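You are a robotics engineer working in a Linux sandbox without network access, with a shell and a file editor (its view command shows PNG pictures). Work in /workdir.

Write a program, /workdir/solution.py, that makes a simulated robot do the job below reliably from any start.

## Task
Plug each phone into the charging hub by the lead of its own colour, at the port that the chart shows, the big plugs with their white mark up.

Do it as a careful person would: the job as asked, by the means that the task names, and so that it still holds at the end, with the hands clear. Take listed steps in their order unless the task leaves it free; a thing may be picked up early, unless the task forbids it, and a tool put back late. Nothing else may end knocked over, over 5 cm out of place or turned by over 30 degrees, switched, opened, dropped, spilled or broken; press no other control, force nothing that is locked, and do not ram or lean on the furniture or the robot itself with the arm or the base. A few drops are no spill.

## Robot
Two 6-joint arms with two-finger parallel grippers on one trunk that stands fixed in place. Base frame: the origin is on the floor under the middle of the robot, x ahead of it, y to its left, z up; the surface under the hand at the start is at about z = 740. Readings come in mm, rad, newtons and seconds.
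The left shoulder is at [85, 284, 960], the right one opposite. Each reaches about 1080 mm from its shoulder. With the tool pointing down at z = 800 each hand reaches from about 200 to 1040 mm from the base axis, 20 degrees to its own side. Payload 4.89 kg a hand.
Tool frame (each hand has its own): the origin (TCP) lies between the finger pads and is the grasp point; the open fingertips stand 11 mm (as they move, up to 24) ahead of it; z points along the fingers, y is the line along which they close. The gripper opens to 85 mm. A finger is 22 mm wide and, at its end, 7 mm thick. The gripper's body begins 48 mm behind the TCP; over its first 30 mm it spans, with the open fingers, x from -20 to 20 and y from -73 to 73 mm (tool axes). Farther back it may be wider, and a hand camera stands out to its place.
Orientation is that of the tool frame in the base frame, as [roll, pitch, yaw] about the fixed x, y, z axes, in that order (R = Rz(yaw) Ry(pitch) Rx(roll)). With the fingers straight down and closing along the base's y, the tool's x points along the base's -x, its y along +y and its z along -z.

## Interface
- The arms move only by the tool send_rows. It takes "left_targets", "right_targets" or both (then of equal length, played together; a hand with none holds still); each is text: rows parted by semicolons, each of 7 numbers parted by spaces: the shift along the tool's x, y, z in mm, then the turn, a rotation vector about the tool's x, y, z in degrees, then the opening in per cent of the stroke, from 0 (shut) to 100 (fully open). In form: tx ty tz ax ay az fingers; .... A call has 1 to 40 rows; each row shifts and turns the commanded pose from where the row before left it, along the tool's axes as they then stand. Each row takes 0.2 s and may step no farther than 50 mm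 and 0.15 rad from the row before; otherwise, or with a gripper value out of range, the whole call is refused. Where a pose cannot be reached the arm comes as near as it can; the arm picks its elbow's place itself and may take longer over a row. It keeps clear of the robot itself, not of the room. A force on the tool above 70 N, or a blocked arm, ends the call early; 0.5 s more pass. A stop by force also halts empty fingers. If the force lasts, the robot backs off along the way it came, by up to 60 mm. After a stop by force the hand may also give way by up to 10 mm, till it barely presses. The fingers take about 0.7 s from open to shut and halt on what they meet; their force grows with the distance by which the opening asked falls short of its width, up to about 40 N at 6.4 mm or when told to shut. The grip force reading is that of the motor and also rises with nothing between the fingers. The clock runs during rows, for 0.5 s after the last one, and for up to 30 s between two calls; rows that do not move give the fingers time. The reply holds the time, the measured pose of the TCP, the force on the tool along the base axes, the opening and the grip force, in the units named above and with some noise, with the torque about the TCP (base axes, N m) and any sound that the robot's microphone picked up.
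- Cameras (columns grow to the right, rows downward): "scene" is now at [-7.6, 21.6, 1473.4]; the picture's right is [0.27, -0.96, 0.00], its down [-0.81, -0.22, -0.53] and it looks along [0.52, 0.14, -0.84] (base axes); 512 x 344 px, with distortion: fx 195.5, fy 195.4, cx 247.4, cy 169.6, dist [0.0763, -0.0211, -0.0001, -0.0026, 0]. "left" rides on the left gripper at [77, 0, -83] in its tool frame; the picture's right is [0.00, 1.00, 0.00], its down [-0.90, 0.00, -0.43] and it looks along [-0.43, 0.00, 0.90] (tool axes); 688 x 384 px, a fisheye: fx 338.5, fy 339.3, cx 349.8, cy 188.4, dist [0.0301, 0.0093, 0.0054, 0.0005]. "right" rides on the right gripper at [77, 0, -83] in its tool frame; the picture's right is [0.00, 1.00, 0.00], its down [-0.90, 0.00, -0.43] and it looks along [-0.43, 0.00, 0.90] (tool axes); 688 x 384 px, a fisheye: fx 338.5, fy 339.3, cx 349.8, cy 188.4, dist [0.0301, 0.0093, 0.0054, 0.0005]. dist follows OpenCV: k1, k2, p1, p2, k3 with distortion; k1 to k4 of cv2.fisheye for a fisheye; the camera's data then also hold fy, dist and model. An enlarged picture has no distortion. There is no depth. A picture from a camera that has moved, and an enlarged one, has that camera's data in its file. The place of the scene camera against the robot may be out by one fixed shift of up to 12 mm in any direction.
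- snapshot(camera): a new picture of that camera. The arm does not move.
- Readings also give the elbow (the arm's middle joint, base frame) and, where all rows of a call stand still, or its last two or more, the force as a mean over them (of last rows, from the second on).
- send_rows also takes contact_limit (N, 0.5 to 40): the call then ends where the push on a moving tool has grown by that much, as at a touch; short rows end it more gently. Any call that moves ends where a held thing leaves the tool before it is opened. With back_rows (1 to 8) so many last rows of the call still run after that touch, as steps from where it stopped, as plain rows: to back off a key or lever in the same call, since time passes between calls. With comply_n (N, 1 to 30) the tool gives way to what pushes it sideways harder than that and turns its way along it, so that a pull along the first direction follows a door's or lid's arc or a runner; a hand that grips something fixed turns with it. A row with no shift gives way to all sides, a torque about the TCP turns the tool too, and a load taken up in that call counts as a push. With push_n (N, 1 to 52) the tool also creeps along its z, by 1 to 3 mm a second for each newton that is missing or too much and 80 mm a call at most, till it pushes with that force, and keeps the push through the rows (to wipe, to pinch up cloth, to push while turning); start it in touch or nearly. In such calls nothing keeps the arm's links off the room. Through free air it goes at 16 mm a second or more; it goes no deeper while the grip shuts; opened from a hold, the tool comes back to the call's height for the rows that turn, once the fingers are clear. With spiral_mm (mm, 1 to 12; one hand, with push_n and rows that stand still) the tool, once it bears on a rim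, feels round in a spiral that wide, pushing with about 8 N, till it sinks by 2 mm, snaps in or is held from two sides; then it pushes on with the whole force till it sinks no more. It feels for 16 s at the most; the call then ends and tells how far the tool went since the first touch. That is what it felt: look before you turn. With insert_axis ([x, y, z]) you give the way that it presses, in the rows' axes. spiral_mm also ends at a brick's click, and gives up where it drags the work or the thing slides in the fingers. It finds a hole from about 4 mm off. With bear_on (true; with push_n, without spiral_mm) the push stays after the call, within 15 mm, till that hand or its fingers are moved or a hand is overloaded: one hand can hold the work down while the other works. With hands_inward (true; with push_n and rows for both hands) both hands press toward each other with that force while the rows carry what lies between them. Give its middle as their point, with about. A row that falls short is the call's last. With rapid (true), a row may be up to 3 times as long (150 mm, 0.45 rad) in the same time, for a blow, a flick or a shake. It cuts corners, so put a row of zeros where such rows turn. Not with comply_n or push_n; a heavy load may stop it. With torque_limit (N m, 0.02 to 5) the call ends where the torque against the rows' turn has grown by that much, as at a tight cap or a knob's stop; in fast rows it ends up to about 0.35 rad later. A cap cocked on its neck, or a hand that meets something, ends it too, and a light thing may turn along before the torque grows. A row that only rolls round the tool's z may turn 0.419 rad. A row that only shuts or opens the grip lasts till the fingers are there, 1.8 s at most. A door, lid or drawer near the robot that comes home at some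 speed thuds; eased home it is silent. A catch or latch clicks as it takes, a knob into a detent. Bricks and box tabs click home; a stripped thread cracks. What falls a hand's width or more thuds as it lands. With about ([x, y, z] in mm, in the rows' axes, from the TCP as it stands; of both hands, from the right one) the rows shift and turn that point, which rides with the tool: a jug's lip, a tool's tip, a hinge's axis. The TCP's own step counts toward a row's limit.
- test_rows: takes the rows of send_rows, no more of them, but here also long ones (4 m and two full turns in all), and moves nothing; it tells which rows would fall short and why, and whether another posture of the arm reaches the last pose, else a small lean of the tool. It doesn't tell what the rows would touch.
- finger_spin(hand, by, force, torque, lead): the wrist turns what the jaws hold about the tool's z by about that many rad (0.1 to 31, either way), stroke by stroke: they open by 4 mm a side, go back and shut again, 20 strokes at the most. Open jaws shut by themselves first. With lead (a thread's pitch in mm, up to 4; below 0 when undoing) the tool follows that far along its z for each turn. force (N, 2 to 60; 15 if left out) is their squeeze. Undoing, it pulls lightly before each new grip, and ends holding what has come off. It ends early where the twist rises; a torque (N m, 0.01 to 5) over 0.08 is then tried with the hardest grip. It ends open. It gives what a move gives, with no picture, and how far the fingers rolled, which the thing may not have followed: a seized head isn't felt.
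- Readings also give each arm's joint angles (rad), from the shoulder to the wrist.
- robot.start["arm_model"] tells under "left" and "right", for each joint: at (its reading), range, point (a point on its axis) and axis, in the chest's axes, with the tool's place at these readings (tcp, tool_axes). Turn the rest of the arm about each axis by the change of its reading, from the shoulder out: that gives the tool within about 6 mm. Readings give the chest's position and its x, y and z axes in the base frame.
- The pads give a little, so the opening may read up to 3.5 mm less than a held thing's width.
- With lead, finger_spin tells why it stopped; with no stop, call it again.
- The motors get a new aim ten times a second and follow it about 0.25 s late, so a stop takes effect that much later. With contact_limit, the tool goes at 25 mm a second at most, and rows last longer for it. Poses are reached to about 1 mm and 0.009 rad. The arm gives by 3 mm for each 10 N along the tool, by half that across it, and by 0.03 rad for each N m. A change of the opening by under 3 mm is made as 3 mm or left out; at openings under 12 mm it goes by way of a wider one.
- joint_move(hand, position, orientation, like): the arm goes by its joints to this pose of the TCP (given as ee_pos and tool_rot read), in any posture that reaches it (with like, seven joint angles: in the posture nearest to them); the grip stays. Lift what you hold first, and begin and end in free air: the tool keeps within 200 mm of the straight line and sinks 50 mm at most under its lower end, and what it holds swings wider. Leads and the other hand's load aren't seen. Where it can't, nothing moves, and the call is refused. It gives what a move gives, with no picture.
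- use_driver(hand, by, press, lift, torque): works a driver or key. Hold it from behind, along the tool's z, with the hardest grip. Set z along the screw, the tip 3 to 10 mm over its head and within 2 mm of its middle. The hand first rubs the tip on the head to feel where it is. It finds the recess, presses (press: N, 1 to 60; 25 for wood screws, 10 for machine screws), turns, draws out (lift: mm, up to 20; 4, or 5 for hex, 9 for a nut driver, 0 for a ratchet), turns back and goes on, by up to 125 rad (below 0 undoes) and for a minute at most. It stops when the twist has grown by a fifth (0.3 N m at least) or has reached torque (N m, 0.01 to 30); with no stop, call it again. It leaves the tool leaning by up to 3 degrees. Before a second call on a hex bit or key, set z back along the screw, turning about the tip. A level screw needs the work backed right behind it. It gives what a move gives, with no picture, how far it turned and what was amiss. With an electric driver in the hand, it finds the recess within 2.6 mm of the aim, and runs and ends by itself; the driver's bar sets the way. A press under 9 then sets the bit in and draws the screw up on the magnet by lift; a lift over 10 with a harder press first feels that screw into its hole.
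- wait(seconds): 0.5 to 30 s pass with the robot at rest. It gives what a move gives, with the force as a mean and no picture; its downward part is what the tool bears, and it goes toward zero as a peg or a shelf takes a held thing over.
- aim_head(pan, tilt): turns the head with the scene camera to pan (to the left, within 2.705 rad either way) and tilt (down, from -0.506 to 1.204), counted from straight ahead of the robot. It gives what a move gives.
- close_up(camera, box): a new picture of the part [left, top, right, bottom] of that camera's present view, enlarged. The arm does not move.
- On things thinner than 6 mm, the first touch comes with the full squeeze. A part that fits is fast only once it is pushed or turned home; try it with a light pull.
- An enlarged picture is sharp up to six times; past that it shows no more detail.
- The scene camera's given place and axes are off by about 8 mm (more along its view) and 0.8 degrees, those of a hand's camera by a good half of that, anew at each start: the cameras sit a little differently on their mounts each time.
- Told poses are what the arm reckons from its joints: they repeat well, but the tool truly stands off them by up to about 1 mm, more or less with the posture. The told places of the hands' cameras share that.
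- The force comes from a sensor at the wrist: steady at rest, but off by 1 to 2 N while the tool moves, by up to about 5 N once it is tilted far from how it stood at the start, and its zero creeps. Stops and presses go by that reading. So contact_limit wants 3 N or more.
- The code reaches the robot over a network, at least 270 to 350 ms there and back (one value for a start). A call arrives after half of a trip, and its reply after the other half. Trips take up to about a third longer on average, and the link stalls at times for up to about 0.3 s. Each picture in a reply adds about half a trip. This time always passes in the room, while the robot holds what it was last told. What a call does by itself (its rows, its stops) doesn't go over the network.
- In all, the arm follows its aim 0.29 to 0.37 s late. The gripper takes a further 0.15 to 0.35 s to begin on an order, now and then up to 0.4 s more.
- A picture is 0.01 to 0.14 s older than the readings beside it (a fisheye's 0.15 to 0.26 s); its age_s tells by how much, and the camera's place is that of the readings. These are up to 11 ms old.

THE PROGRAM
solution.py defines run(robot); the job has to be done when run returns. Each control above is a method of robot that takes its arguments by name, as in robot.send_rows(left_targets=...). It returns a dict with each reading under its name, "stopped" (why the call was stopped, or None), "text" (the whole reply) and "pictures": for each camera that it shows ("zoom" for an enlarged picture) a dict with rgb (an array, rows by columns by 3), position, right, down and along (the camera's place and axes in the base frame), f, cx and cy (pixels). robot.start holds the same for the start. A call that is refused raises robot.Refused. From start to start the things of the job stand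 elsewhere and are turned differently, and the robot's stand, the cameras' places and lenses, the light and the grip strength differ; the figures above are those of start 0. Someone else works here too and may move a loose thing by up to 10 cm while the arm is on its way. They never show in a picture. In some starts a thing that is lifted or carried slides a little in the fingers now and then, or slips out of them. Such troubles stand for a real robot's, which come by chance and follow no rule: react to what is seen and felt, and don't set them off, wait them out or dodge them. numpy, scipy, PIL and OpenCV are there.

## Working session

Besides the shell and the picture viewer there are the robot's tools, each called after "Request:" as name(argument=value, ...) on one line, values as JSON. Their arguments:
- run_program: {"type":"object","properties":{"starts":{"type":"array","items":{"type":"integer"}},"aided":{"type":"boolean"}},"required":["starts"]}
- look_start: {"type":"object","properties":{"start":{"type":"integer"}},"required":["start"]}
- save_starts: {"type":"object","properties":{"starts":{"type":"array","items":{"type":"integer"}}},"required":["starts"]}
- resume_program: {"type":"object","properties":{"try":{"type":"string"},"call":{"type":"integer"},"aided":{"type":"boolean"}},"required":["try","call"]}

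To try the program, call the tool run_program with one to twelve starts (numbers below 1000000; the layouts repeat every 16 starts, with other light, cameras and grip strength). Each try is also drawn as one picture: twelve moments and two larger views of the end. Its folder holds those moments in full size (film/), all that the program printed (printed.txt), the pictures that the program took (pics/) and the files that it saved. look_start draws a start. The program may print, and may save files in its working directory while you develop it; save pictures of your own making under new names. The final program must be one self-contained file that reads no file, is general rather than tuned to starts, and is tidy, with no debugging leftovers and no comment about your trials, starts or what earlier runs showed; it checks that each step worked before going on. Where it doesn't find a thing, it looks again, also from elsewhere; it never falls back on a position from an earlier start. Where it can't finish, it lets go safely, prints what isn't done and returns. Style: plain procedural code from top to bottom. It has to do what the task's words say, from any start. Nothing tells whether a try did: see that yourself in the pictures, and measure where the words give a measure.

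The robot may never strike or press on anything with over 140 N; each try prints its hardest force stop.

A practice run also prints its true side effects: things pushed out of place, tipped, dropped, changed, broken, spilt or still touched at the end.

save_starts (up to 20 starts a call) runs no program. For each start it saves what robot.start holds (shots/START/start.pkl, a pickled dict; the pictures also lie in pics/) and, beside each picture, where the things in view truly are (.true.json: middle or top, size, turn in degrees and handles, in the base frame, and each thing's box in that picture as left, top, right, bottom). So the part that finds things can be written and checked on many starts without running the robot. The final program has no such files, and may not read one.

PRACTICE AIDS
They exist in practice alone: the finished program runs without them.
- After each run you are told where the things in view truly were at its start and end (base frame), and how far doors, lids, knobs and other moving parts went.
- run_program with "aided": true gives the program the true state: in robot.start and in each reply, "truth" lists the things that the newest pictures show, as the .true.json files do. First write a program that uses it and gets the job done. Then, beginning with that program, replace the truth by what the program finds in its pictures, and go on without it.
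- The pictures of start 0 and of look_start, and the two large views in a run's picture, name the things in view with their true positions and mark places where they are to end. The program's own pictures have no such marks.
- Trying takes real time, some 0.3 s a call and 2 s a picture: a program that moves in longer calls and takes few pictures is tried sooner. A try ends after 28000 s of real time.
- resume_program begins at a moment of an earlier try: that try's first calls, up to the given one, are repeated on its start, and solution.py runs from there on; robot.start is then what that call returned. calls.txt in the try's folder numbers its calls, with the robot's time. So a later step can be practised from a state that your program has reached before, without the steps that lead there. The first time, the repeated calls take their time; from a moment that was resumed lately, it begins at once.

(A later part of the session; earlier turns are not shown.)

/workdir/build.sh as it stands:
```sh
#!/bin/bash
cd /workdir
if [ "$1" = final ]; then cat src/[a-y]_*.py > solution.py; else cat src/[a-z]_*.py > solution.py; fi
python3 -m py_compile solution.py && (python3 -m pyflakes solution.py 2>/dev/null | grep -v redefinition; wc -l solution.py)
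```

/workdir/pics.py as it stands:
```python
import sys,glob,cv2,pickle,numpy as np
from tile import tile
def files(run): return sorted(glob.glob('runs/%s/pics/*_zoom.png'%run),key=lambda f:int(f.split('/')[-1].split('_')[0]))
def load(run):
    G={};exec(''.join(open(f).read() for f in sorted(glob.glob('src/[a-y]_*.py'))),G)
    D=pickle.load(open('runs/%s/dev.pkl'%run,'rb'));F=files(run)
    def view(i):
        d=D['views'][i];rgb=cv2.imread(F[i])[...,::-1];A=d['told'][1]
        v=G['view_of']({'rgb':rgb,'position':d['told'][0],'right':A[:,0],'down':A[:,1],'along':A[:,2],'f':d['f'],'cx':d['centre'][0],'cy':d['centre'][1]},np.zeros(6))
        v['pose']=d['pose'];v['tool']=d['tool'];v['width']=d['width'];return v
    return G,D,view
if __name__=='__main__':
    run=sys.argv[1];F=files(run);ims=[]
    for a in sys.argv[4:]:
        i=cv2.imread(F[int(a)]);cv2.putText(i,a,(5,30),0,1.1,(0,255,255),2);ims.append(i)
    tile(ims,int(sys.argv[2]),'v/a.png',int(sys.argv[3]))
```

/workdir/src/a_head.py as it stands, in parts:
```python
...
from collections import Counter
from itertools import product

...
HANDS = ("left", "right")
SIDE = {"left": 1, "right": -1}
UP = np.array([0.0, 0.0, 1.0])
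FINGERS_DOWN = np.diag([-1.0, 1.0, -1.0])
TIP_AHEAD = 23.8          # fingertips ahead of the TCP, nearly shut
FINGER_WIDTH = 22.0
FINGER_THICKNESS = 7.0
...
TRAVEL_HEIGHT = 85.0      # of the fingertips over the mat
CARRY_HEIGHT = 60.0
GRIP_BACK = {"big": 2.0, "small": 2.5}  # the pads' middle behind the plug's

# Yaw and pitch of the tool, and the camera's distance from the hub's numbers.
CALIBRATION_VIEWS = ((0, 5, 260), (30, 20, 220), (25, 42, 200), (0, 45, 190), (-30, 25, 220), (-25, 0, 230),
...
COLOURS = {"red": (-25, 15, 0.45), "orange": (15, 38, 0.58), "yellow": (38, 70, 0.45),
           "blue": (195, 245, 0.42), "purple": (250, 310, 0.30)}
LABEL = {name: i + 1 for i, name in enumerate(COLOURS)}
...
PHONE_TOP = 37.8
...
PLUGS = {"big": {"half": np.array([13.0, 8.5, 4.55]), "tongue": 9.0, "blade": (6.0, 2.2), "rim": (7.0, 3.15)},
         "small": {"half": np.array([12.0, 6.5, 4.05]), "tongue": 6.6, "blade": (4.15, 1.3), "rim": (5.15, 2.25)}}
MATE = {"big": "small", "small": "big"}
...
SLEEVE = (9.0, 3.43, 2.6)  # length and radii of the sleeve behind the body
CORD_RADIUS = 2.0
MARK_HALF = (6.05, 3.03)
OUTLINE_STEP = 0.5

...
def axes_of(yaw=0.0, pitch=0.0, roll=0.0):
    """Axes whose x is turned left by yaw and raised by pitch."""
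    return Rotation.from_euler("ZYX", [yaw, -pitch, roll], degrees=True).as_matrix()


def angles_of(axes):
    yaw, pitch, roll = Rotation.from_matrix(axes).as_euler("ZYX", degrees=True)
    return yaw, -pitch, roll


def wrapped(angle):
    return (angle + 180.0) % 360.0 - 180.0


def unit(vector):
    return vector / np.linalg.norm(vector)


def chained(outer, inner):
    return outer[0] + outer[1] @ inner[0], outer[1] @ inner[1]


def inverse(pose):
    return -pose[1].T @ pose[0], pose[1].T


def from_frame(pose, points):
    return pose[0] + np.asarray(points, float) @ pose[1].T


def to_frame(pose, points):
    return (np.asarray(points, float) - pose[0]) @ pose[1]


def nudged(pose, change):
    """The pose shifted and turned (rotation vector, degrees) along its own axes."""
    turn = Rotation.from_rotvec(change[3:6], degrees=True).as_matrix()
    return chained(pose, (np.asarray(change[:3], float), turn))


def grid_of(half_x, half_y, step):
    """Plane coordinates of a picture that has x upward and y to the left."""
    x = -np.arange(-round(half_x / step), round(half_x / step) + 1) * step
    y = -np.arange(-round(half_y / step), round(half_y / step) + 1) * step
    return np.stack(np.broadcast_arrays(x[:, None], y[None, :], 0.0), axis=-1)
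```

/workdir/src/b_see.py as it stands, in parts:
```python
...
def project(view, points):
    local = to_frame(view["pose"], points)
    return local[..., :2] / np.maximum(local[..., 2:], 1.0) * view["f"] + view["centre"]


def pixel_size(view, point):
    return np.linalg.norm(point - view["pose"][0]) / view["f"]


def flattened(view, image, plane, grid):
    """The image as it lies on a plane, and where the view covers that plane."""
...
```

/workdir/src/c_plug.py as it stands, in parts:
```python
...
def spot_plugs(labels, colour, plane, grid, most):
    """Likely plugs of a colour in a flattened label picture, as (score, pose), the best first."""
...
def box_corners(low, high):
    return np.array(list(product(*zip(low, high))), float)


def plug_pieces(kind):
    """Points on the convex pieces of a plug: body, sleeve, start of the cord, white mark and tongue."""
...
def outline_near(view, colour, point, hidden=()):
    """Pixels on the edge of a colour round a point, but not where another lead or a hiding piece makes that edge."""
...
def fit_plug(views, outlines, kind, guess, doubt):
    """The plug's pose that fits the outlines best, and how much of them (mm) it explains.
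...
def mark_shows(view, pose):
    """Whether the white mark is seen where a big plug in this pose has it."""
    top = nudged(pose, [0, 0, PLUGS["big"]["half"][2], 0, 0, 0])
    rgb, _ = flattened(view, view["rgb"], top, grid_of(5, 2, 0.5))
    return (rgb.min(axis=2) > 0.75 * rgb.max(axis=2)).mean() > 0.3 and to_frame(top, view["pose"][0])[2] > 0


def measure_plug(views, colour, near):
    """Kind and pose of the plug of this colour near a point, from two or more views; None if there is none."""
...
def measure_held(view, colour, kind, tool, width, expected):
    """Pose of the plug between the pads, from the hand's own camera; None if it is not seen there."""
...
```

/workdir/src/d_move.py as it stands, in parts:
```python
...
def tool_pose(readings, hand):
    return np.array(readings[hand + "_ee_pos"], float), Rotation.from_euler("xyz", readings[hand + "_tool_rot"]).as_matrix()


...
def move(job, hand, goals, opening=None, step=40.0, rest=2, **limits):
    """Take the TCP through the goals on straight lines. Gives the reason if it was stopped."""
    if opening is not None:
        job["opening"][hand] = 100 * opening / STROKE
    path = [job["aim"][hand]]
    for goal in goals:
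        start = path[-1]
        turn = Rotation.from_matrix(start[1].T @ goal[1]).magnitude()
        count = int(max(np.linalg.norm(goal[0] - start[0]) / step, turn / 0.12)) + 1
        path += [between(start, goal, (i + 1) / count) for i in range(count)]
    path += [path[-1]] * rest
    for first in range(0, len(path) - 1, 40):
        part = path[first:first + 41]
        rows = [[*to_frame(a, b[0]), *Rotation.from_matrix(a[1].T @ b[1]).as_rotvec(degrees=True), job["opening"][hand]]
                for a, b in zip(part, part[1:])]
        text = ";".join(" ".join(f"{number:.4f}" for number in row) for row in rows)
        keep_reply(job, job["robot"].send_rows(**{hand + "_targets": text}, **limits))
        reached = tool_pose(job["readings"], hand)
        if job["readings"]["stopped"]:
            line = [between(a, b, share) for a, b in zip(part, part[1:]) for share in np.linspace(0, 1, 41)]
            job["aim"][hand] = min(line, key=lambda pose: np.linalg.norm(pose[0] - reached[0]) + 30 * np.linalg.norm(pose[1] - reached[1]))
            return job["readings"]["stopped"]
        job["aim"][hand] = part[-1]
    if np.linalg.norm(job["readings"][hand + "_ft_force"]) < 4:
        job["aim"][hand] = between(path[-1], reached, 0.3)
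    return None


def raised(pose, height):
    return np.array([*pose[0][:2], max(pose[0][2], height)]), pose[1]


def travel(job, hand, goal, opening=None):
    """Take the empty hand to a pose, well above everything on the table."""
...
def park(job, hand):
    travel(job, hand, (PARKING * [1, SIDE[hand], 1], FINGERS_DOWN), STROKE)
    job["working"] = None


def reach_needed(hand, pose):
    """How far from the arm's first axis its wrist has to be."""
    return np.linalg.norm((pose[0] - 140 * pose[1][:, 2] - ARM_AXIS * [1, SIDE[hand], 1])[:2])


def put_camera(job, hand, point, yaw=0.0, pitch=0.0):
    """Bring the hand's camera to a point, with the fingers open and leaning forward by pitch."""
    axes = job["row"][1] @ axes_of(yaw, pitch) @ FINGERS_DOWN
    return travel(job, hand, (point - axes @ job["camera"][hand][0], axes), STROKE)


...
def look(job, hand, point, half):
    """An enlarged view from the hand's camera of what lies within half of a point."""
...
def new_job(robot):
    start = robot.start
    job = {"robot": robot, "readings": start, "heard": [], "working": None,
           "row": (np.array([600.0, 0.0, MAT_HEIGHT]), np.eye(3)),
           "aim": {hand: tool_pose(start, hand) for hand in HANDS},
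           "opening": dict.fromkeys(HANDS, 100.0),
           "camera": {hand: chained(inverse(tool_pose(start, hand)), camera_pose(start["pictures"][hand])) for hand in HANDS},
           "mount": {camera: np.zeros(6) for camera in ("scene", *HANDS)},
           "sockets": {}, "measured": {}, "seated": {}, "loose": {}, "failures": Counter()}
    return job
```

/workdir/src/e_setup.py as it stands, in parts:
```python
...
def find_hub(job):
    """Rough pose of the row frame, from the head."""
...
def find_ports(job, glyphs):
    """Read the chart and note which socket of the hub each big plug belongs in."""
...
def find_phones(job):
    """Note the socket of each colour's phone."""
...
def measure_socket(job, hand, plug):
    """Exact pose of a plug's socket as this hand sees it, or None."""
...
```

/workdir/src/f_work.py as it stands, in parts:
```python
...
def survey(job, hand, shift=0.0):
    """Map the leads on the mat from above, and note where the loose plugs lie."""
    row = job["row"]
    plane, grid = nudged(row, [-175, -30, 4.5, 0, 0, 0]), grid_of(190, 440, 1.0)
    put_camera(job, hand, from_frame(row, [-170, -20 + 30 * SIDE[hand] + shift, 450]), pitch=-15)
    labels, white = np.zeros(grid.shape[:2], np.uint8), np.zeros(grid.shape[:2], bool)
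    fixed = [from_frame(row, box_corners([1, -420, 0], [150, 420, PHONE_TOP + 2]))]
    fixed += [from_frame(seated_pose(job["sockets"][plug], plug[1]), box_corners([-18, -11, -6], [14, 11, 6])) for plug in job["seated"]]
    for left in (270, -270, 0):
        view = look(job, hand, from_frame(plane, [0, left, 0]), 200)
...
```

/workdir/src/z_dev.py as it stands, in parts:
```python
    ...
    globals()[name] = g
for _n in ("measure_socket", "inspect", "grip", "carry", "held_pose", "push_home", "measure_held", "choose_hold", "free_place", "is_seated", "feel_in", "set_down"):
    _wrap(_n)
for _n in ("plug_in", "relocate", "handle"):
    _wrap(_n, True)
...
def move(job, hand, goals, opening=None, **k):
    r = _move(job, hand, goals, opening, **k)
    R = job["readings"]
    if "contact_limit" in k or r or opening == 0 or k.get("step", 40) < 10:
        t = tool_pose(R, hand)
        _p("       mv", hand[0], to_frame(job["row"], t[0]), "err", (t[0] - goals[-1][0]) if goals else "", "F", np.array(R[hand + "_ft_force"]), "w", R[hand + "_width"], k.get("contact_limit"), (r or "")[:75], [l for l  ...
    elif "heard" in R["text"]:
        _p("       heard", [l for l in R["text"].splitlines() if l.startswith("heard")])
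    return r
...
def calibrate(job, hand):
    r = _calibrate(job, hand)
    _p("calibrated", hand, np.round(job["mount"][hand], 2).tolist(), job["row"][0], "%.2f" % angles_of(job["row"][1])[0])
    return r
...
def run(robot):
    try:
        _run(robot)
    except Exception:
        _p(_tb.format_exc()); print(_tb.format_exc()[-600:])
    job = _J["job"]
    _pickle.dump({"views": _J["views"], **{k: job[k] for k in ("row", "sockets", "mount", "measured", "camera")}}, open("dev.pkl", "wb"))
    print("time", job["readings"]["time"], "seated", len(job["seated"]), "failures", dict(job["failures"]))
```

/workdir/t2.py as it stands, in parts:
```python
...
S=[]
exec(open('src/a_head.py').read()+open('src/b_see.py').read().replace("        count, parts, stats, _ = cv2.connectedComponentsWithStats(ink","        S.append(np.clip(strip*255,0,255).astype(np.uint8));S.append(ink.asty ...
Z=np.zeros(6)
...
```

```bash
cd /workdir && cat > src/f_find.py <<'E'

# ---------------------------------------------------------------- finding the loose plugs

def seated_pose(socket, kind):
    return nudged(socket, [-PLUGS[kind]["half"][0], 0, 0, 0, 0, 0])


def mate_of(plug):
    return plug[0], MATE[plug[1]]


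def survey(job, hand):
    """Map the leads on the mat from above, and note where the loose plugs lie."""
    row = job["row"]
    plane, grid = nudged(row, [-175, -30, 4.5, 0, 0, 0]), grid_of(190, 470, 1.0)
    labels, free, white = (np.zeros(grid.shape[:2], np.uint8) for _ in range(3))
    fixed = [from_frame(row, box_corners([1, -420, 0], [150, 420, PHONE_TOP + 2]))]
    fixed += [from_frame(seated_pose(job["sockets"][plug], plug[1]), box_corners([-18, -11, -6], [14, 11, 6]))
              for plug in job["seated"]]
    aside = SURVEY_SHIFTS[job["searches"] % len(SURVEY_SHIFTS)]
    put_camera(job, hand, from_frame(row, [-170, 30 * SIDE[hand] - 20, 450]) + aside, pitch=-15)
    for left in (290, -290, 0):
        view = look(job, hand, from_frame(plane, [0, left, 0]), 215)
        for piece in fixed:
            cv2.fillConvexPoly(view["labels"], cv2.convexHull(np.int32(project(view, piece))), 0)
        pale = np.uint8(view["rgb"].min(axis=2) > 0.7 * view["rgb"].max(axis=2))
        for whole, image in ((labels, view["labels"]), (free, view["mat"]), (white, pale)):
            part, covered = flattened(view, image, plane, grid)
            whole[covered] = part[covered]
    job["map"] = plane, grid, labels, cv2.morphologyEx(free, cv2.MORPH_CLOSE, np.ones((3, 3)))
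    known, job["loose"] = job["loose"], {}
    for colour in COLOURS:
        kinds = [kind for kind in PLUGS if (colour, kind) not in job["seated"]]
        poses = [pose for _, pose in spot_plugs(labels, colour, plane, grid, len(kinds))] if kinds else []
        likeness = np.zeros((len(poses), len(kinds)))
        for (i, pose), (j, kind) in product(enumerate(poses), enumerate(kinds)):
            x, y, _ = np.moveaxis(abs(to_frame(pose, from_frame(plane, grid))), -1, 0)
            marked = white[(x < 7) & (y < 6)].sum() > 15
            stayed = (colour, kind) in known and np.linalg.norm((known[colour, kind][0] - pose[0])[:2]) < 15
            likeness[i, j] = 2 * (marked == (kind == "big")) + 3 * stayed
        for i, j in zip(*linear_sum_assignment(-likeness)):
            job["loose"][colour, kinds[j]] = poses[i]


def inspect(job, hand, colour, near):
    """Look closely at the plug near a pose. Gives its kind, its pose and the view from above, or None."""
    across = near[1][:, 1] * (1 if near[1][:, 1] @ [-1, 0.3 * SIDE[hand], 0] > 0 else -1)
    put_camera(job, hand, near[0] + 200 * UP, pitch=-14)
    above = look(job, hand, from_frame(near, [-12, 0, 0]), 66)
    for aside in (100 * across, -80 * across, -90 * near[1][:, 0]):
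        put_camera(job, hand, near[0] + 190 * UP + aside, pitch=-14 - max(aside[0], 0) / 8)
        found = measure_plug([above, look(job, hand, near[0], 50)], colour, near[0])
        if found:
            return *found, above
    return None


def is_seated(job, hand, plug):
    """Whether the plug is seen to sit all the way in its socket."""
    home = seated_pose(job["measured"].get((hand, plug), job["sockets"][plug]), plug[1])
    for aside in (0, 45, -45):
        put_camera(job, hand, from_frame(home, [-12, aside, 175]), pitch=-10)
        view = look(job, hand, from_frame(home, [-6, 0, 0]), 36)
        face = from_frame(home, box_corners([PLUGS[plug[1]]["half"][0] - 0.5, -40, -10], [60, 40, 10]))
        outline = outline_near(view, plug[0], home[0], [face])
        if len(outline) > 40:
            pose, explained = fit_plug([view], [outline], plug[1], home, [3, 2, 1, 2, 2, 3])
            if explained > 30:
                return to_frame(home, pose[0])[0] > -1.8 and (plug[1] == "small" or mark_shows(view, pose))
    return False


# ---------------------------------------------------------------- where to take hold and where to lay down

def hits_row(job, hold, opening):
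    """Whether the links above the fingers would meet the hub, a phone or a seated plug."""
    level = hold[0], axes_of(angles_of(hold[1])[0])
    if to_frame(job["row"], from_frame(level, grid_of(12, opening / 2 + 26, 2.0)))[..., 0].max() > -2:
        return True
    fingers = from_frame(level, grid_of(12, opening / 2 + 16, 2.0))
    return any((abs(to_frame(job["sockets"][plug], fingers)[..., :2]) < [34, 9]).all(axis=-1).any() for plug in job["seated"])


def body_holds(kind, pose):
    """Ways to take a plug by its body: by its sides, or by its faces where it stands on edge."""
    yaw, pitch, roll = angles_of(pose[1])
    on_edge = 33 < abs(roll) < 147
    turn = 90 * np.sign(roll) if on_edge else 180 * round(roll / 180)
    lean = np.clip(roll - turn, -12, 12) * (abs(roll - turn) > 5)
    axes = axes_of(yaw, np.clip(pitch, -25, 25), lean)
    span = 2 * abs(to_frame((pose[0], axes), from_frame(pose, plug_pieces(kind)[0]))).max(axis=0)
    ready = turn == 0 and abs(pitch) < 30
    return [{"pose": (from_frame(pose, [along, 0, 0]), axes), "opening": span[1] + play, "depth": span[2] / 2 + 2.5,
             "width": 2 * PLUGS[kind]["half"][2 if on_edge else 1], "turn": turn, "ready": ready and -9 < along < 0}
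            for alongs in ((-GRIP_BACK[kind], -4.5, -6.5, -8.5), (2, -12, 7, -16, 12, 16))
            for play in (7, 4.5) for along in alongs]


def cord_holds(job, own, plane, grid):
    """Ways to take a lead by its cord, from the plug backward; own is the lead's picture in the plug's plane."""
    holds, point, heading = [], np.array([-21.0, 0.0, 0.0]), 0.0
    points = grid[own]
    for _ in range(14):
        ahead = to_frame((point, axes_of(heading)), points)
        ahead = ahead[(abs(ahead[:, :2] + [4, 0]) < [2, 5]).all(axis=1)]
        aside = ahead[:, 1].mean() if len(ahead) > 20 else 0.0
        point, heading = from_frame((point, axes_of(heading)), [-4, aside, 0]), heading - 5 * aside
        pose = chained(plane, (point, axes_of(heading)))
        if len(ahead) > 20:
            holds.append({"pose": pose, "opening": 14.0, "depth": to_frame(job["row"], pose[0])[2] + 3,
                          "width": None, "turn": 0, "ready": False})
    return holds


def choose_hold(job, plug, pose, view):
    """The best way to take the plug with no other cord under or between the fingers."""
    colour, kind = plug
    size = pixel_size(view, pose[0])
    itself = np.zeros_like(view["labels"])
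    for piece in plug_pieces(kind)[:2]:
        cv2.fillConvexPoly(itself, cv2.convexHull(np.int32(project(view, from_frame(pose, piece)))), 1)
    itself = cv2.dilate(itself, np.ones((2 * int(1.5 / size) + 1,) * 2)) & (view["labels"] == LABEL[colour])
    plane, grid = (pose[0], axes_of(angles_of(pose[1])[0])), grid_of(90, 60, 0.5)
    labels, _ = flattened(view, np.where(itself, 0, view["labels"]).astype(np.uint8), plane, grid)
    own = labels == LABEL[colour]
    cord = cord_holds(job, own, plane, grid)
    strand = np.zeros_like(own)
    for point in [[-21, 0, 0]] + [to_frame(plane, hold["pose"][0]) for hold in cord]:
        strand |= np.linalg.norm(grid - point, axis=-1) < 5
    others = grid[(labels > 0) & ~(own & strand)]
    holds = body_holds(kind, pose) + cord[:-3]
    for hold in holds:
        level = to_frame(plane, hold["pose"][0]) * [1, 1, 0], plane[1].T @ axes_of(angles_of(hold["pose"][1])[0])
        x, y, _ = to_frame(level, others).T
        covered = (abs(x) < FINGER_WIDTH / 2 + 1) & (abs(y) < hold["opening"] / 2 + FINGER_THICKNESS + 0.5)
        hold["blocked"] = max(covered.sum() / 4 - 6, 0) + 1000 * hits_row(job, hold["pose"], hold["opening"])
        tip = PLUGS[kind]["half"][0] + PLUGS[kind]["tongue"]
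        over = (x > 0) & (others[:, 0] < tip + 4) & (abs(others[:, 1]) < PLUGS[kind]["half"][1] + 3)
        hold["back_out"] = min(tip + 12 - others[over, 0].min(), 55) if over.sum() > 20 else 0.0
    for spot in job["refused"].get(plug, []):
        for hold in holds:
            hold["blocked"] += 40 * (np.linalg.norm(hold["pose"][0] - spot) < 5)
    return min(holds, key=lambda hold: hold["blocked"])


def free_place(job, plug, start, mates):
    """A clear place on the mat for a plug, on its own side of its mate's places and within the cord's reach.

    A lead lies untwisted with its big plug to the left of its small one. Gives the cost and the pose, or None.
    """
    plane, grid, _, free = job["map"]
    free = free | (np.linalg.norm(from_frame(plane, grid) - start, axis=-1) < 17)
    room = cv2.distanceTransform(np.pad(np.uint8(free), 1), cv2.DIST_L2, 5)[1:-1, 1:-1]
    side = 1 if plug[1] == "big" else -1
    best = None
    for x, y in product(range(-230, -89, 10), range(-440, 381, 10)):
        point = from_frame(job["row"], [x, y, PLUGS[plug[1]]["half"][2]])
        apart = [to_frame((mate, job["row"][1]), point) for mate in mates]
        if any(side * offset[1] < 50 or np.linalg.norm(offset) > 290 for offset in apart):
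            continue
        pose = point, job["row"][1] @ axes_of(side * np.clip((abs(apart[0][1]) - 90) * 0.35, 0, 70))
        pixels = grid[0, 0, :2] - to_frame(plane, from_frame(pose, [[-14, 0, 0], [0, 0, 0], [14, 0, 0]]))[:, :2]
        cost = 12 * max(30 - map_coordinates(room, pixels.T, order=1).min(), 0) + 0.3 * np.linalg.norm(point - start)
        cost += max(-170 - x, 0) + 0.5 * max(np.linalg.norm(apart[0]) - 220, 0)
        if best is None or cost < best[0]:
            best = cost, pose
    return best
E
cat > src/g_work.py <<'E'

# ---------------------------------------------------------------- gripping and plugging in

def tool_at(hold, depth):
    """The tool's pose with the fingertips this far below a point of a lead."""
    return chained(hold, (UP * (TIP_AHEAD - depth), FINGERS_DOWN))


def rise(job, hand):
    move(job, hand, [nudged(job["aim"][hand], [0, 0, -24, 0, 0, 0])], step=8, rest=0)
    move(job, hand, [raised(job["aim"][hand], job["row"][0][2] + TRAVEL_HEIGHT + TIP_AHEAD)], step=20, rest=0)


def let_go(job, hand):
    """Take the load off the arm, open the fingers a little and rise."""
    move(job, hand, [tool_pose(job["readings"], hand)], step=4, rest=1)
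    move(job, hand, [], max(job["readings"][hand + "_width"] + 7, 14), rest=5)
    rise(job, hand)


def grip(job, hand, plug, pose, hold):
    """Take the lead as the hold says. Gives the plug's pose in the tool frame, or None."""
    place = hold["pose"]
    if not travel(job, hand, tool_at(place, -34), hold["opening"]):
        return None
    if hold["width"]:
        view = look(job, hand, pose[0], 34)
        seen = measure_held(view, *plug, tool_pose(job["readings"], hand), hold["opening"], pose)
        if seen is None or np.linalg.norm(seen[0] - pose[0]) > 4:
            return None
        place, pose = (place[0] + seen[0] - pose[0], place[1]), (seen[0], pose[1])
    if not move(job, hand, [tool_at(place, hold["depth"] - 13)], step=12, rest=0, contact_limit=4):
        move(job, hand, [tool_at(place, hold["depth"])], step=2.5, rest=0, contact_limit=3.5)
    move(job, hand, [nudged(job["aim"][hand], [0, 0, -0.6, 0, 0, 0])], rest=1)
    depth = TIP_AHEAD - to_frame(place, tool_pose(job["readings"], hand)[0])[2]
    if depth < (1.0 if hold["ready"] else -1.5):
        job["refused"].setdefault(plug, []).append(place[0])
        rise(job, hand)
        return None
    move(job, hand, [], 0, rest=7)
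    width = job["readings"][hand + "_width"]
    if not (abs(width - hold["width"]) < 1.6 if hold["width"] else 1.5 < width < 8):
        job["refused"].setdefault(plug, []).append(place[0])
        let_go(job, hand)
        return None
    held = chained(inverse(tool_pose(job["readings"], hand)), pose)
    if not hold["width"]:
        return held
    return held[0] * [1, 0, 1], FINGERS_DOWN @ axes_of(0, angles_of(pose[1])[1] - angles_of(place[1])[1], hold["turn"])


def carry(job, hand, goal, back_out=0.0):
    """Carry what is held over the leads till the tool is at the goal. Gives the reason if it was stopped."""
    height = job["row"][0][2] + CARRY_HEIGHT + TIP_AHEAD
    start = job["aim"][hand]
    back = start[0] + 1.5 * UP + back_out * unit(start[1][:, 0] * [1, 1, 0]), start[1]
    return move(job, hand, [back, raised(back, height), raised(goal, height), goal], step=20, contact_limit=8)


def still_held(job, hand, width):
    return abs(job["readings"][hand + "_width"] - width) < 2


def lay_down(job, hand, plug, held, place, back_out=0.0):
    """Lay the held plug on a place, turned as far toward lying flat as the tool can lean, and let go."""
    roll = angles_of(FINGERS_DOWN @ held[1])[2]
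    if plug[1] == "small":
        roll = wrapped(2 * roll) / 2
    if abs(roll) > 135:
        lean = 78 if job["tries"][plug] % 4 < 2 else -78
    else:
        lean = -np.clip(roll, -55, 55) * (abs(roll) > 25)
    axes = place[1] @ axes_of(roll=lean) @ axes_of(-angles_of(FINGERS_DOWN @ held[1])[0]) @ FINGERS_DOWN
    goal = place[0] - axes @ held[0], axes
    stop = carry(job, hand, (goal[0] + (12 + 0.5 * abs(lean)) * UP, axes), back_out)
    if stop:
        here = job["aim"][hand]
        goal = np.array([*here[0][:2], goal[0][2]]), here[1]
    move(job, hand, [goal], step=4, rest=0, contact_limit=3.5)
    move(job, hand, [(job["aim"][hand][0] + (0.5 + 0.08 * abs(lean)) * UP, job["aim"][hand][1])], rest=1)
    let_go(job, hand)


def held_pose(job, hand, plug, held):
    """The held plug's pose in the tool frame as the camera shows it now; None if it cannot be plugged in so."""
    tool = tool_pose(job["readings"], hand)
    expected = chained(tool, held)
    view = look(job, hand, from_frame(expected, [-3, 0, 0]), 30)
    pose = measure_held(view, *plug, tool, job["readings"][hand + "_width"], expected)
    if pose is None or plug[1] == "big" and not mark_shows(view, pose):
        return None
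    point, axes = chained(inverse(tool), pose)
    pitch = angles_of(FINGERS_DOWN @ axes)[1]
    if PLUGS[plug[1]]["half"][0] - point[0] < FINGER_WIDTH / 2 + 1 or abs(pitch) > 15:
        return None
    return point, FINGERS_DOWN @ axes_of(pitch=pitch)


def tool_for(plug, held, socket, depth, aside=(0, 0)):
    """The tool's pose with the held plug's tip this deep in the socket."""
    tip = PLUGS[plug[1]]["half"][0] + PLUGS[plug[1]]["tongue"]
    return chained(nudged(socket, [depth - tip, *aside, 0, 0, 0]), inverse(held))


def push_home(job, hand, plug, held, socket, aside, inside=False):
    """Push the held plug into its socket, gently at first. Tells whether it went home."""
    tongue = PLUGS[plug[1]]["tongue"]
    if not inside:
        before = tool_for(plug, held, socket, -3, aside)
        move(job, hand, [before], step=6)
        aside = aside + 0.7 * ((before[0] - tool_pose(job["readings"], hand)[0]) @ socket[1])[1:]
        move(job, hand, [tool_for(plug, held, socket, -2, aside)], rest=0)
    job["heard"].clear()
    for force, least in ((14, 0.8), (26, 2.5), (38, tongue - 1)):
        move(job, hand, [tool_for(plug, held, socket, tongue + 3 + 0.35 * force, aside)], step=1.2, rest=1, contact_limit=force)
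        depth = (tool_pose(job["readings"], hand)[0] - tool_for(plug, held, socket, 0)[0]) @ socket[1][:, 0]
        if any("snap" in sound for sound in job["heard"]):
            return True
        if depth < least:
            move(job, hand, [tool_for(plug, held, socket, -14, aside)], step=3)
            return False
    return True


def plug_in(job, hand, plug, held, socket, back_out):
    """Carry the held plug to its socket and push it home. Tells whether it went home."""
    width = job["readings"][hand + "_width"]
    if carry(job, hand, tool_for(plug, held, socket, -14), back_out):
        return False
    for aside in AIMS:
        held = still_held(job, hand, width) and held_pose(job, hand, plug, held)
        if not held:
            return False
        if push_home(job, hand, plug, held, socket, np.array(aside)):
            return True
    return False


def best_hand(*poses):
    return min(HANDS, key=lambda hand: max(reach_needed(hand, tool_at(pose, 0)) for pose in poses))


def mate_places(job, plug):
    mate = mate_of(plug)
    if mate in job["seated"]:
        return [job["sockets"][mate][0]]
    return [job["loose"].get(mate, job["sockets"][mate])[0]]


def handle(job, plug, place):
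    """Take up a plug and plug it in, or lay it on the place if one is given. Gives the hand that did it.

    A plug that cannot be taken in a way fit for plugging in is laid on a clear place instead.
    """
    near = job["loose"][plug]
    hand = best_hand(near, place or job["sockets"][plug])
    socket = None if place else measure_socket(job, hand, plug)
    found = inspect(job, hand, plug[0], near)
    if found is None:
        return hand
    kind, pose, view = found
    if kind != plug[1]:
        job["loose"][plug] = job["loose"].get(mate_of(plug), job["sockets"][plug])
        job["loose"][mate_of(plug)] = pose
        return hand
    hold = choose_hold(job, plug, pose, view)
    held = grip(job, hand, plug, pose, hold)
    if held is None:
        return hand
    width = job["readings"][hand + "_width"]
    if socket and hold["ready"]:
        if plug_in(job, hand, plug, held, socket, hold["back_out"]):
            let_go(job, hand)
            if is_seated(job, hand, plug):
                job["seated"][plug] = hand
            return hand
        hold["back_out"] = 0.0
    if still_held(job, hand, width):
        place = place or (free_place(job, plug, pose[0], mate_places(job, plug)) or (0, pose))[1]
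        lay_down(job, hand, plug, held, place, hold["back_out"])
    else:
        let_go(job, hand)
    return hand
E
cat > src/h_plan.py <<'E'

# ---------------------------------------------------------------- the order of work

def finished_cord(job, colour):
    """Roughly where a lead's cord will lie once both of its plugs are in."""
    big, small = (to_frame(job["row"], job["sockets"][colour, kind][0])[1] for kind in PLUGS)
    share = np.linspace(0, 1, 60)
    depth = 35 + 0.85 * np.sqrt(max(CORD_LENGTH ** 2 - (big - small) ** 2, 0)) / 2 * np.sin(np.pi * share)
    left = big + (small - big) * (share - 0.5 * np.sin(2 * np.pi * share) / (2 * np.pi))
    return from_frame(job["row"], np.c_[-depth, left, 0 * share])


def crowding(job, cord, colour):
    """How much these points of a cord are in the way of a lead's loose plugs."""
    poses = [job["loose"][colour, kind] for kind in PLUGS if (colour, kind) in job["loose"]]
    gaps = [np.linalg.norm((cord - pose[0])[:, :2], axis=1).min(initial=1000) for pose in poses]
    return sum(1 / (1 + (gap / 26) ** 4) for gap in gaps)


def next_lead(job, colours):
    """The lead to take on next, so that the fewest cords lie over plugs that are still to be picked up."""
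    plane, grid, labels, _ = job["map"]
    cost = {(first, later): crowding(job, finished_cord(job, first), later)
            + 0.7 * crowding(job, from_frame(plane, grid[labels == LABEL[later]]), first)
            for first, later in permutations(colours, 2)}
    return min(permutations(colours), key=lambda order: sum(cost[pair] for pair in combinations(order, 2)))[0]


def next_step(job):
    """The plug to move next, and where to lay it if not into its socket; None if no plug is left to try.

    A lead's first plug goes in so that its cord is pulled open: crossing it over would roll the other plug.
    """
    plugs = [plug for plug in job["loose"] if plug in job["sockets"] and job["tries"][plug] < MOST_TRIES]
    if not plugs:
        return None
    fewest = min(job["tries"][plug] // 3 for plug in plugs)
    plugs = [plug for plug in plugs if job["tries"][plug] // 3 == fewest]
    for plug in plugs:
        if mate_of(plug) not in job["loose"] or mate_of(plug) not in job["sockets"] or job["tries"][mate_of(plug)] >= MOST_TRIES:
            return plug, None
    colour = next_lead(job, [colour for colour in COLOURS if any(plug[0] == colour for plug in plugs)])
    big, small = (colour, "big"), (colour, "small")
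    opened = {big: to_frame(job["sockets"][big], job["loose"][small][0])[1] * -1,
              small: to_frame(job["sockets"][small], job["loose"][big][0])[1]}
    for plug in (small, big):
        if opened[plug] > 30:
            return plug, None
    places = {plug: free_place(job, plug, job["loose"][plug][0], [job["loose"][mate_of(plug)][0], job["sockets"][mate_of(plug)][0]])
              for plug in (big, small)}
    places = {plug: place for plug, place in places.items() if place}
    if not places:
        return big, None
    plug = min(places, key=lambda plug: places[plug][0] + 100 * job["tries"][plug])
    return plug, places[plug][1]


def plug_all(job):
    hand = "right"
    for _ in range(MOST_STEPS):
        if len(job["seated"]) == len(job["sockets"]):
            return
        survey(job, hand)
        step = next_step(job)
        if step is None:
            job["searches"] += 1
            if job["searches"] > 4:
                return
            continue
        job["tries"][step[0]] += 1
        hand = handle(job, *step)


def run(robot):
    job = new_job(robot)
    for hand in HANDS:
        park(job, hand)
    find_hub(job)
    for hand in HANDS:
        glyphs = calibrate(job, hand)
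    find_phones(job)
    park(job, job["working"])
    find_ports(job, glyphs)
    plug_all(job)
    survey(job, job["working"])
    park(job, job["working"])
    print("not done", [p for p in job["sockets"] if p not in job["seated"]])
E
rm src/f_work.py
python3 - <<'E'
s=open('src/a_head.py').read()
s=s.replace("from itertools import product","from itertools import combinations, permutations, product")
s=s.replace("CORD_RADIUS = 2.0\n","CORD_RADIUS = 2.0\nCORD_LENGTH = 370.0\n")
s=s.replace("# Yaw and pitch of the tool","""MOST_TRIES = 9            # at one plug
MOST_STEPS = 45

# Where a plug is aimed in turn, to the left of and above the socket's middle.
AIMS = ((0, 0.4), (0, 1.4), (0, -0.9), (1.3, 0.4), (-1.3, 0.4))
SURVEY_SHIFTS = ((0, 0, 0), (-40, 120, 20), (-40, -120, 20), (40, 0, -40))

# Yaw and pitch of the tool""")
open('src/a_head.py','w').write(s)
s=open('src/d_move.py').read()
s=s.replace('''"loose": {}, "failures": Counter()}
    return job''','''"loose": {},
            "tries": Counter(), "refused": {}, "searches": 0}''').replace('''    job = {"robot": robot, "readings": start, "heard": [], "working": None,
           "row"''','''    return {"robot": robot, "readings": start, "heard": [], "working": None,
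            "row"''').replace('\n           "aim"','\n            "aim"').replace('\n           "opening"','\n            "opening"').replace('\n           "camera"','\n            "camera"').replace('\n           "mount"','\n            "mount"').replace('\n           "sockets"','\n            "sockets"')
open('src/d_move.py','w').write(s)
s=open('src/z_dev.py').read()
s=s.replace('"failures", dict(job["failures"]))','"tries", {k[0][:3] + "." + k[1][0]: v for k, v in job["tries"].items() if v > 1})')
s=s.replace('"measure_held", "choose_hold", "free_place", "is_seated", "feel_in", "set_down"','"choose_hold", "is_seated", "feel_in", "plug_in"').replace('("plug_in", "relocate", "handle")','("lay_down", "handle")')
s=s.replace('''    if "contact_limit" in k or r or opening == 0 or k.get("step", 40) < 10:''','''    if k.get("contact_limit", 0) > 9 or r or opening == 0 or k.get("step", 40) == 6:''').replace('(r or "")[:75]','(r or "").replace("the force on the tool changed by as much as was asked; the commanded pose now lies on the row\'s line, as far along as the tool got", "limit")[:90]')
open('src/z_dev.py','w').write(s)
E
./build.sh
cat > t7.py <<'E'
from pics import *
import time
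G,D,view=load('008_start1');globals().update({k:v for k,v in G.items() if not k.startswith('__')})
np.set_printoptions(precision=2,suppress=True,linewidth=170)
row=D['row']
job={'row':row,'sockets':D['sockets'],'seated':{},'refused':{},'loose':{},'searches':0,'tries':Counter()}
for i,c,p in ((31,'yellow',(-125,-333)),(56,'orange',(-112,-92)),(65,'orange',(-69,-11)),(84,'red',(-74,33))):
    V=[view(i),view(i+1)]
    k,q=measure_plug(V,c,from_frame(row,[*p,3]));t=time.time()
    h=choose_hold(job,(c,k),q,V[0]);print(c,to_frame(q,h['pose'][0]),{a:b for a,b in h.items() if a!='pose'},time.time()-t)
it=iter((17,18,19))
G['put_camera']=lambda *a,**k:True
G['look']=lambda *a,**k:view(next(it))
survey(job,'right');print({k:to_frame(row,p[0]) for k,p in job['loose'].items()})
t=time.time();print(next_step(job),time.time()-t)
for plug in (('red','big'),('red','small')):
    c,p=free_place(job, plug, job["loose"][plug][0], [job["loose"][mate_of(plug)][0], job["sockets"][mate_of(plug)][0]]);print(c,to_frame(row,p[0]),angles_of(p[1]))
cv2.imwrite('v/a.png',job['map'][3]*255)
E
python3 t7.py
```

```text
1245 solution.py
yellow [-2.5 -0.   0. ] {'opening': np.float64(20.002339620574517), 'depth': np.float64(6.552641486140465), 'width': np.float64(13.0), 'turn': 0, 'ready': True, 'blocked': 0, 'back_out': 0.0} 0.040308237075805664
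orange [-2.5 -0.   0. ] {'opening': np.float64(20.02133886718075), 'depth': np.float64(6.574236504333791), 'width': np.float64(13.0), 'turn': 0, 'ready': True, 'blocked': 0, 'back_out': np.float64(15.600000000000001)} 0.043068647384643555
orange [-2. -0.  0.] {'opening': np.float64(24.010953388887412), 'depth': np.float64(7.064350920871692), 'width': np.float64(17.0), 'turn': 0, 'ready': True, 'blocked': 0, 'back_out': 0.0} 0.04726862907409668
red [-25.    -0.1    0.11] {'opening': 14.0, 'depth': np.float64(3.2396091767362805), 'width': None, 'turn': 0, 'ready': False, 'blocked': 0, 'back_out': np.float64(29.6)} 0.04741024971008301
{('red', 'big'): array([-57. , 128. ,   4.5]), ('red', 'small'): array([-73. ,  39. ,   4.5]), ('orange', 'big'): array([-77. ,  -7. ,   4.5]), ('orange', 'small'): array([-112. ,  -90. ,    4.5]), ('yellow', 'small'): array([-125. , -377. ,    4.5]), ('yellow', 'big'): array([-125. , -288. ,    4.5]), ('blue', 'small'): array([-138. ,  202. ,    4.5]), ('blue', 'big'): array([-151. ,  291. ,    4.5]), ('purple', 'big'): array([ -73. , -148. ,    4.5]), ('purple', 'small'): array([ -77. , -238. ,    4.5])}
(('orange', 'small'), None) 0.014914751052856445
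65.3856086467186 [-90.   290.     4.55] (np.float64(56.8434730324724), np.float64(-0.0), np.float64(0.0))
26.17094237890565 [-110.    -40.      4.05] (np.float64(-26.806526967527592), np.float64(-0.0), np.float64(0.0))
```

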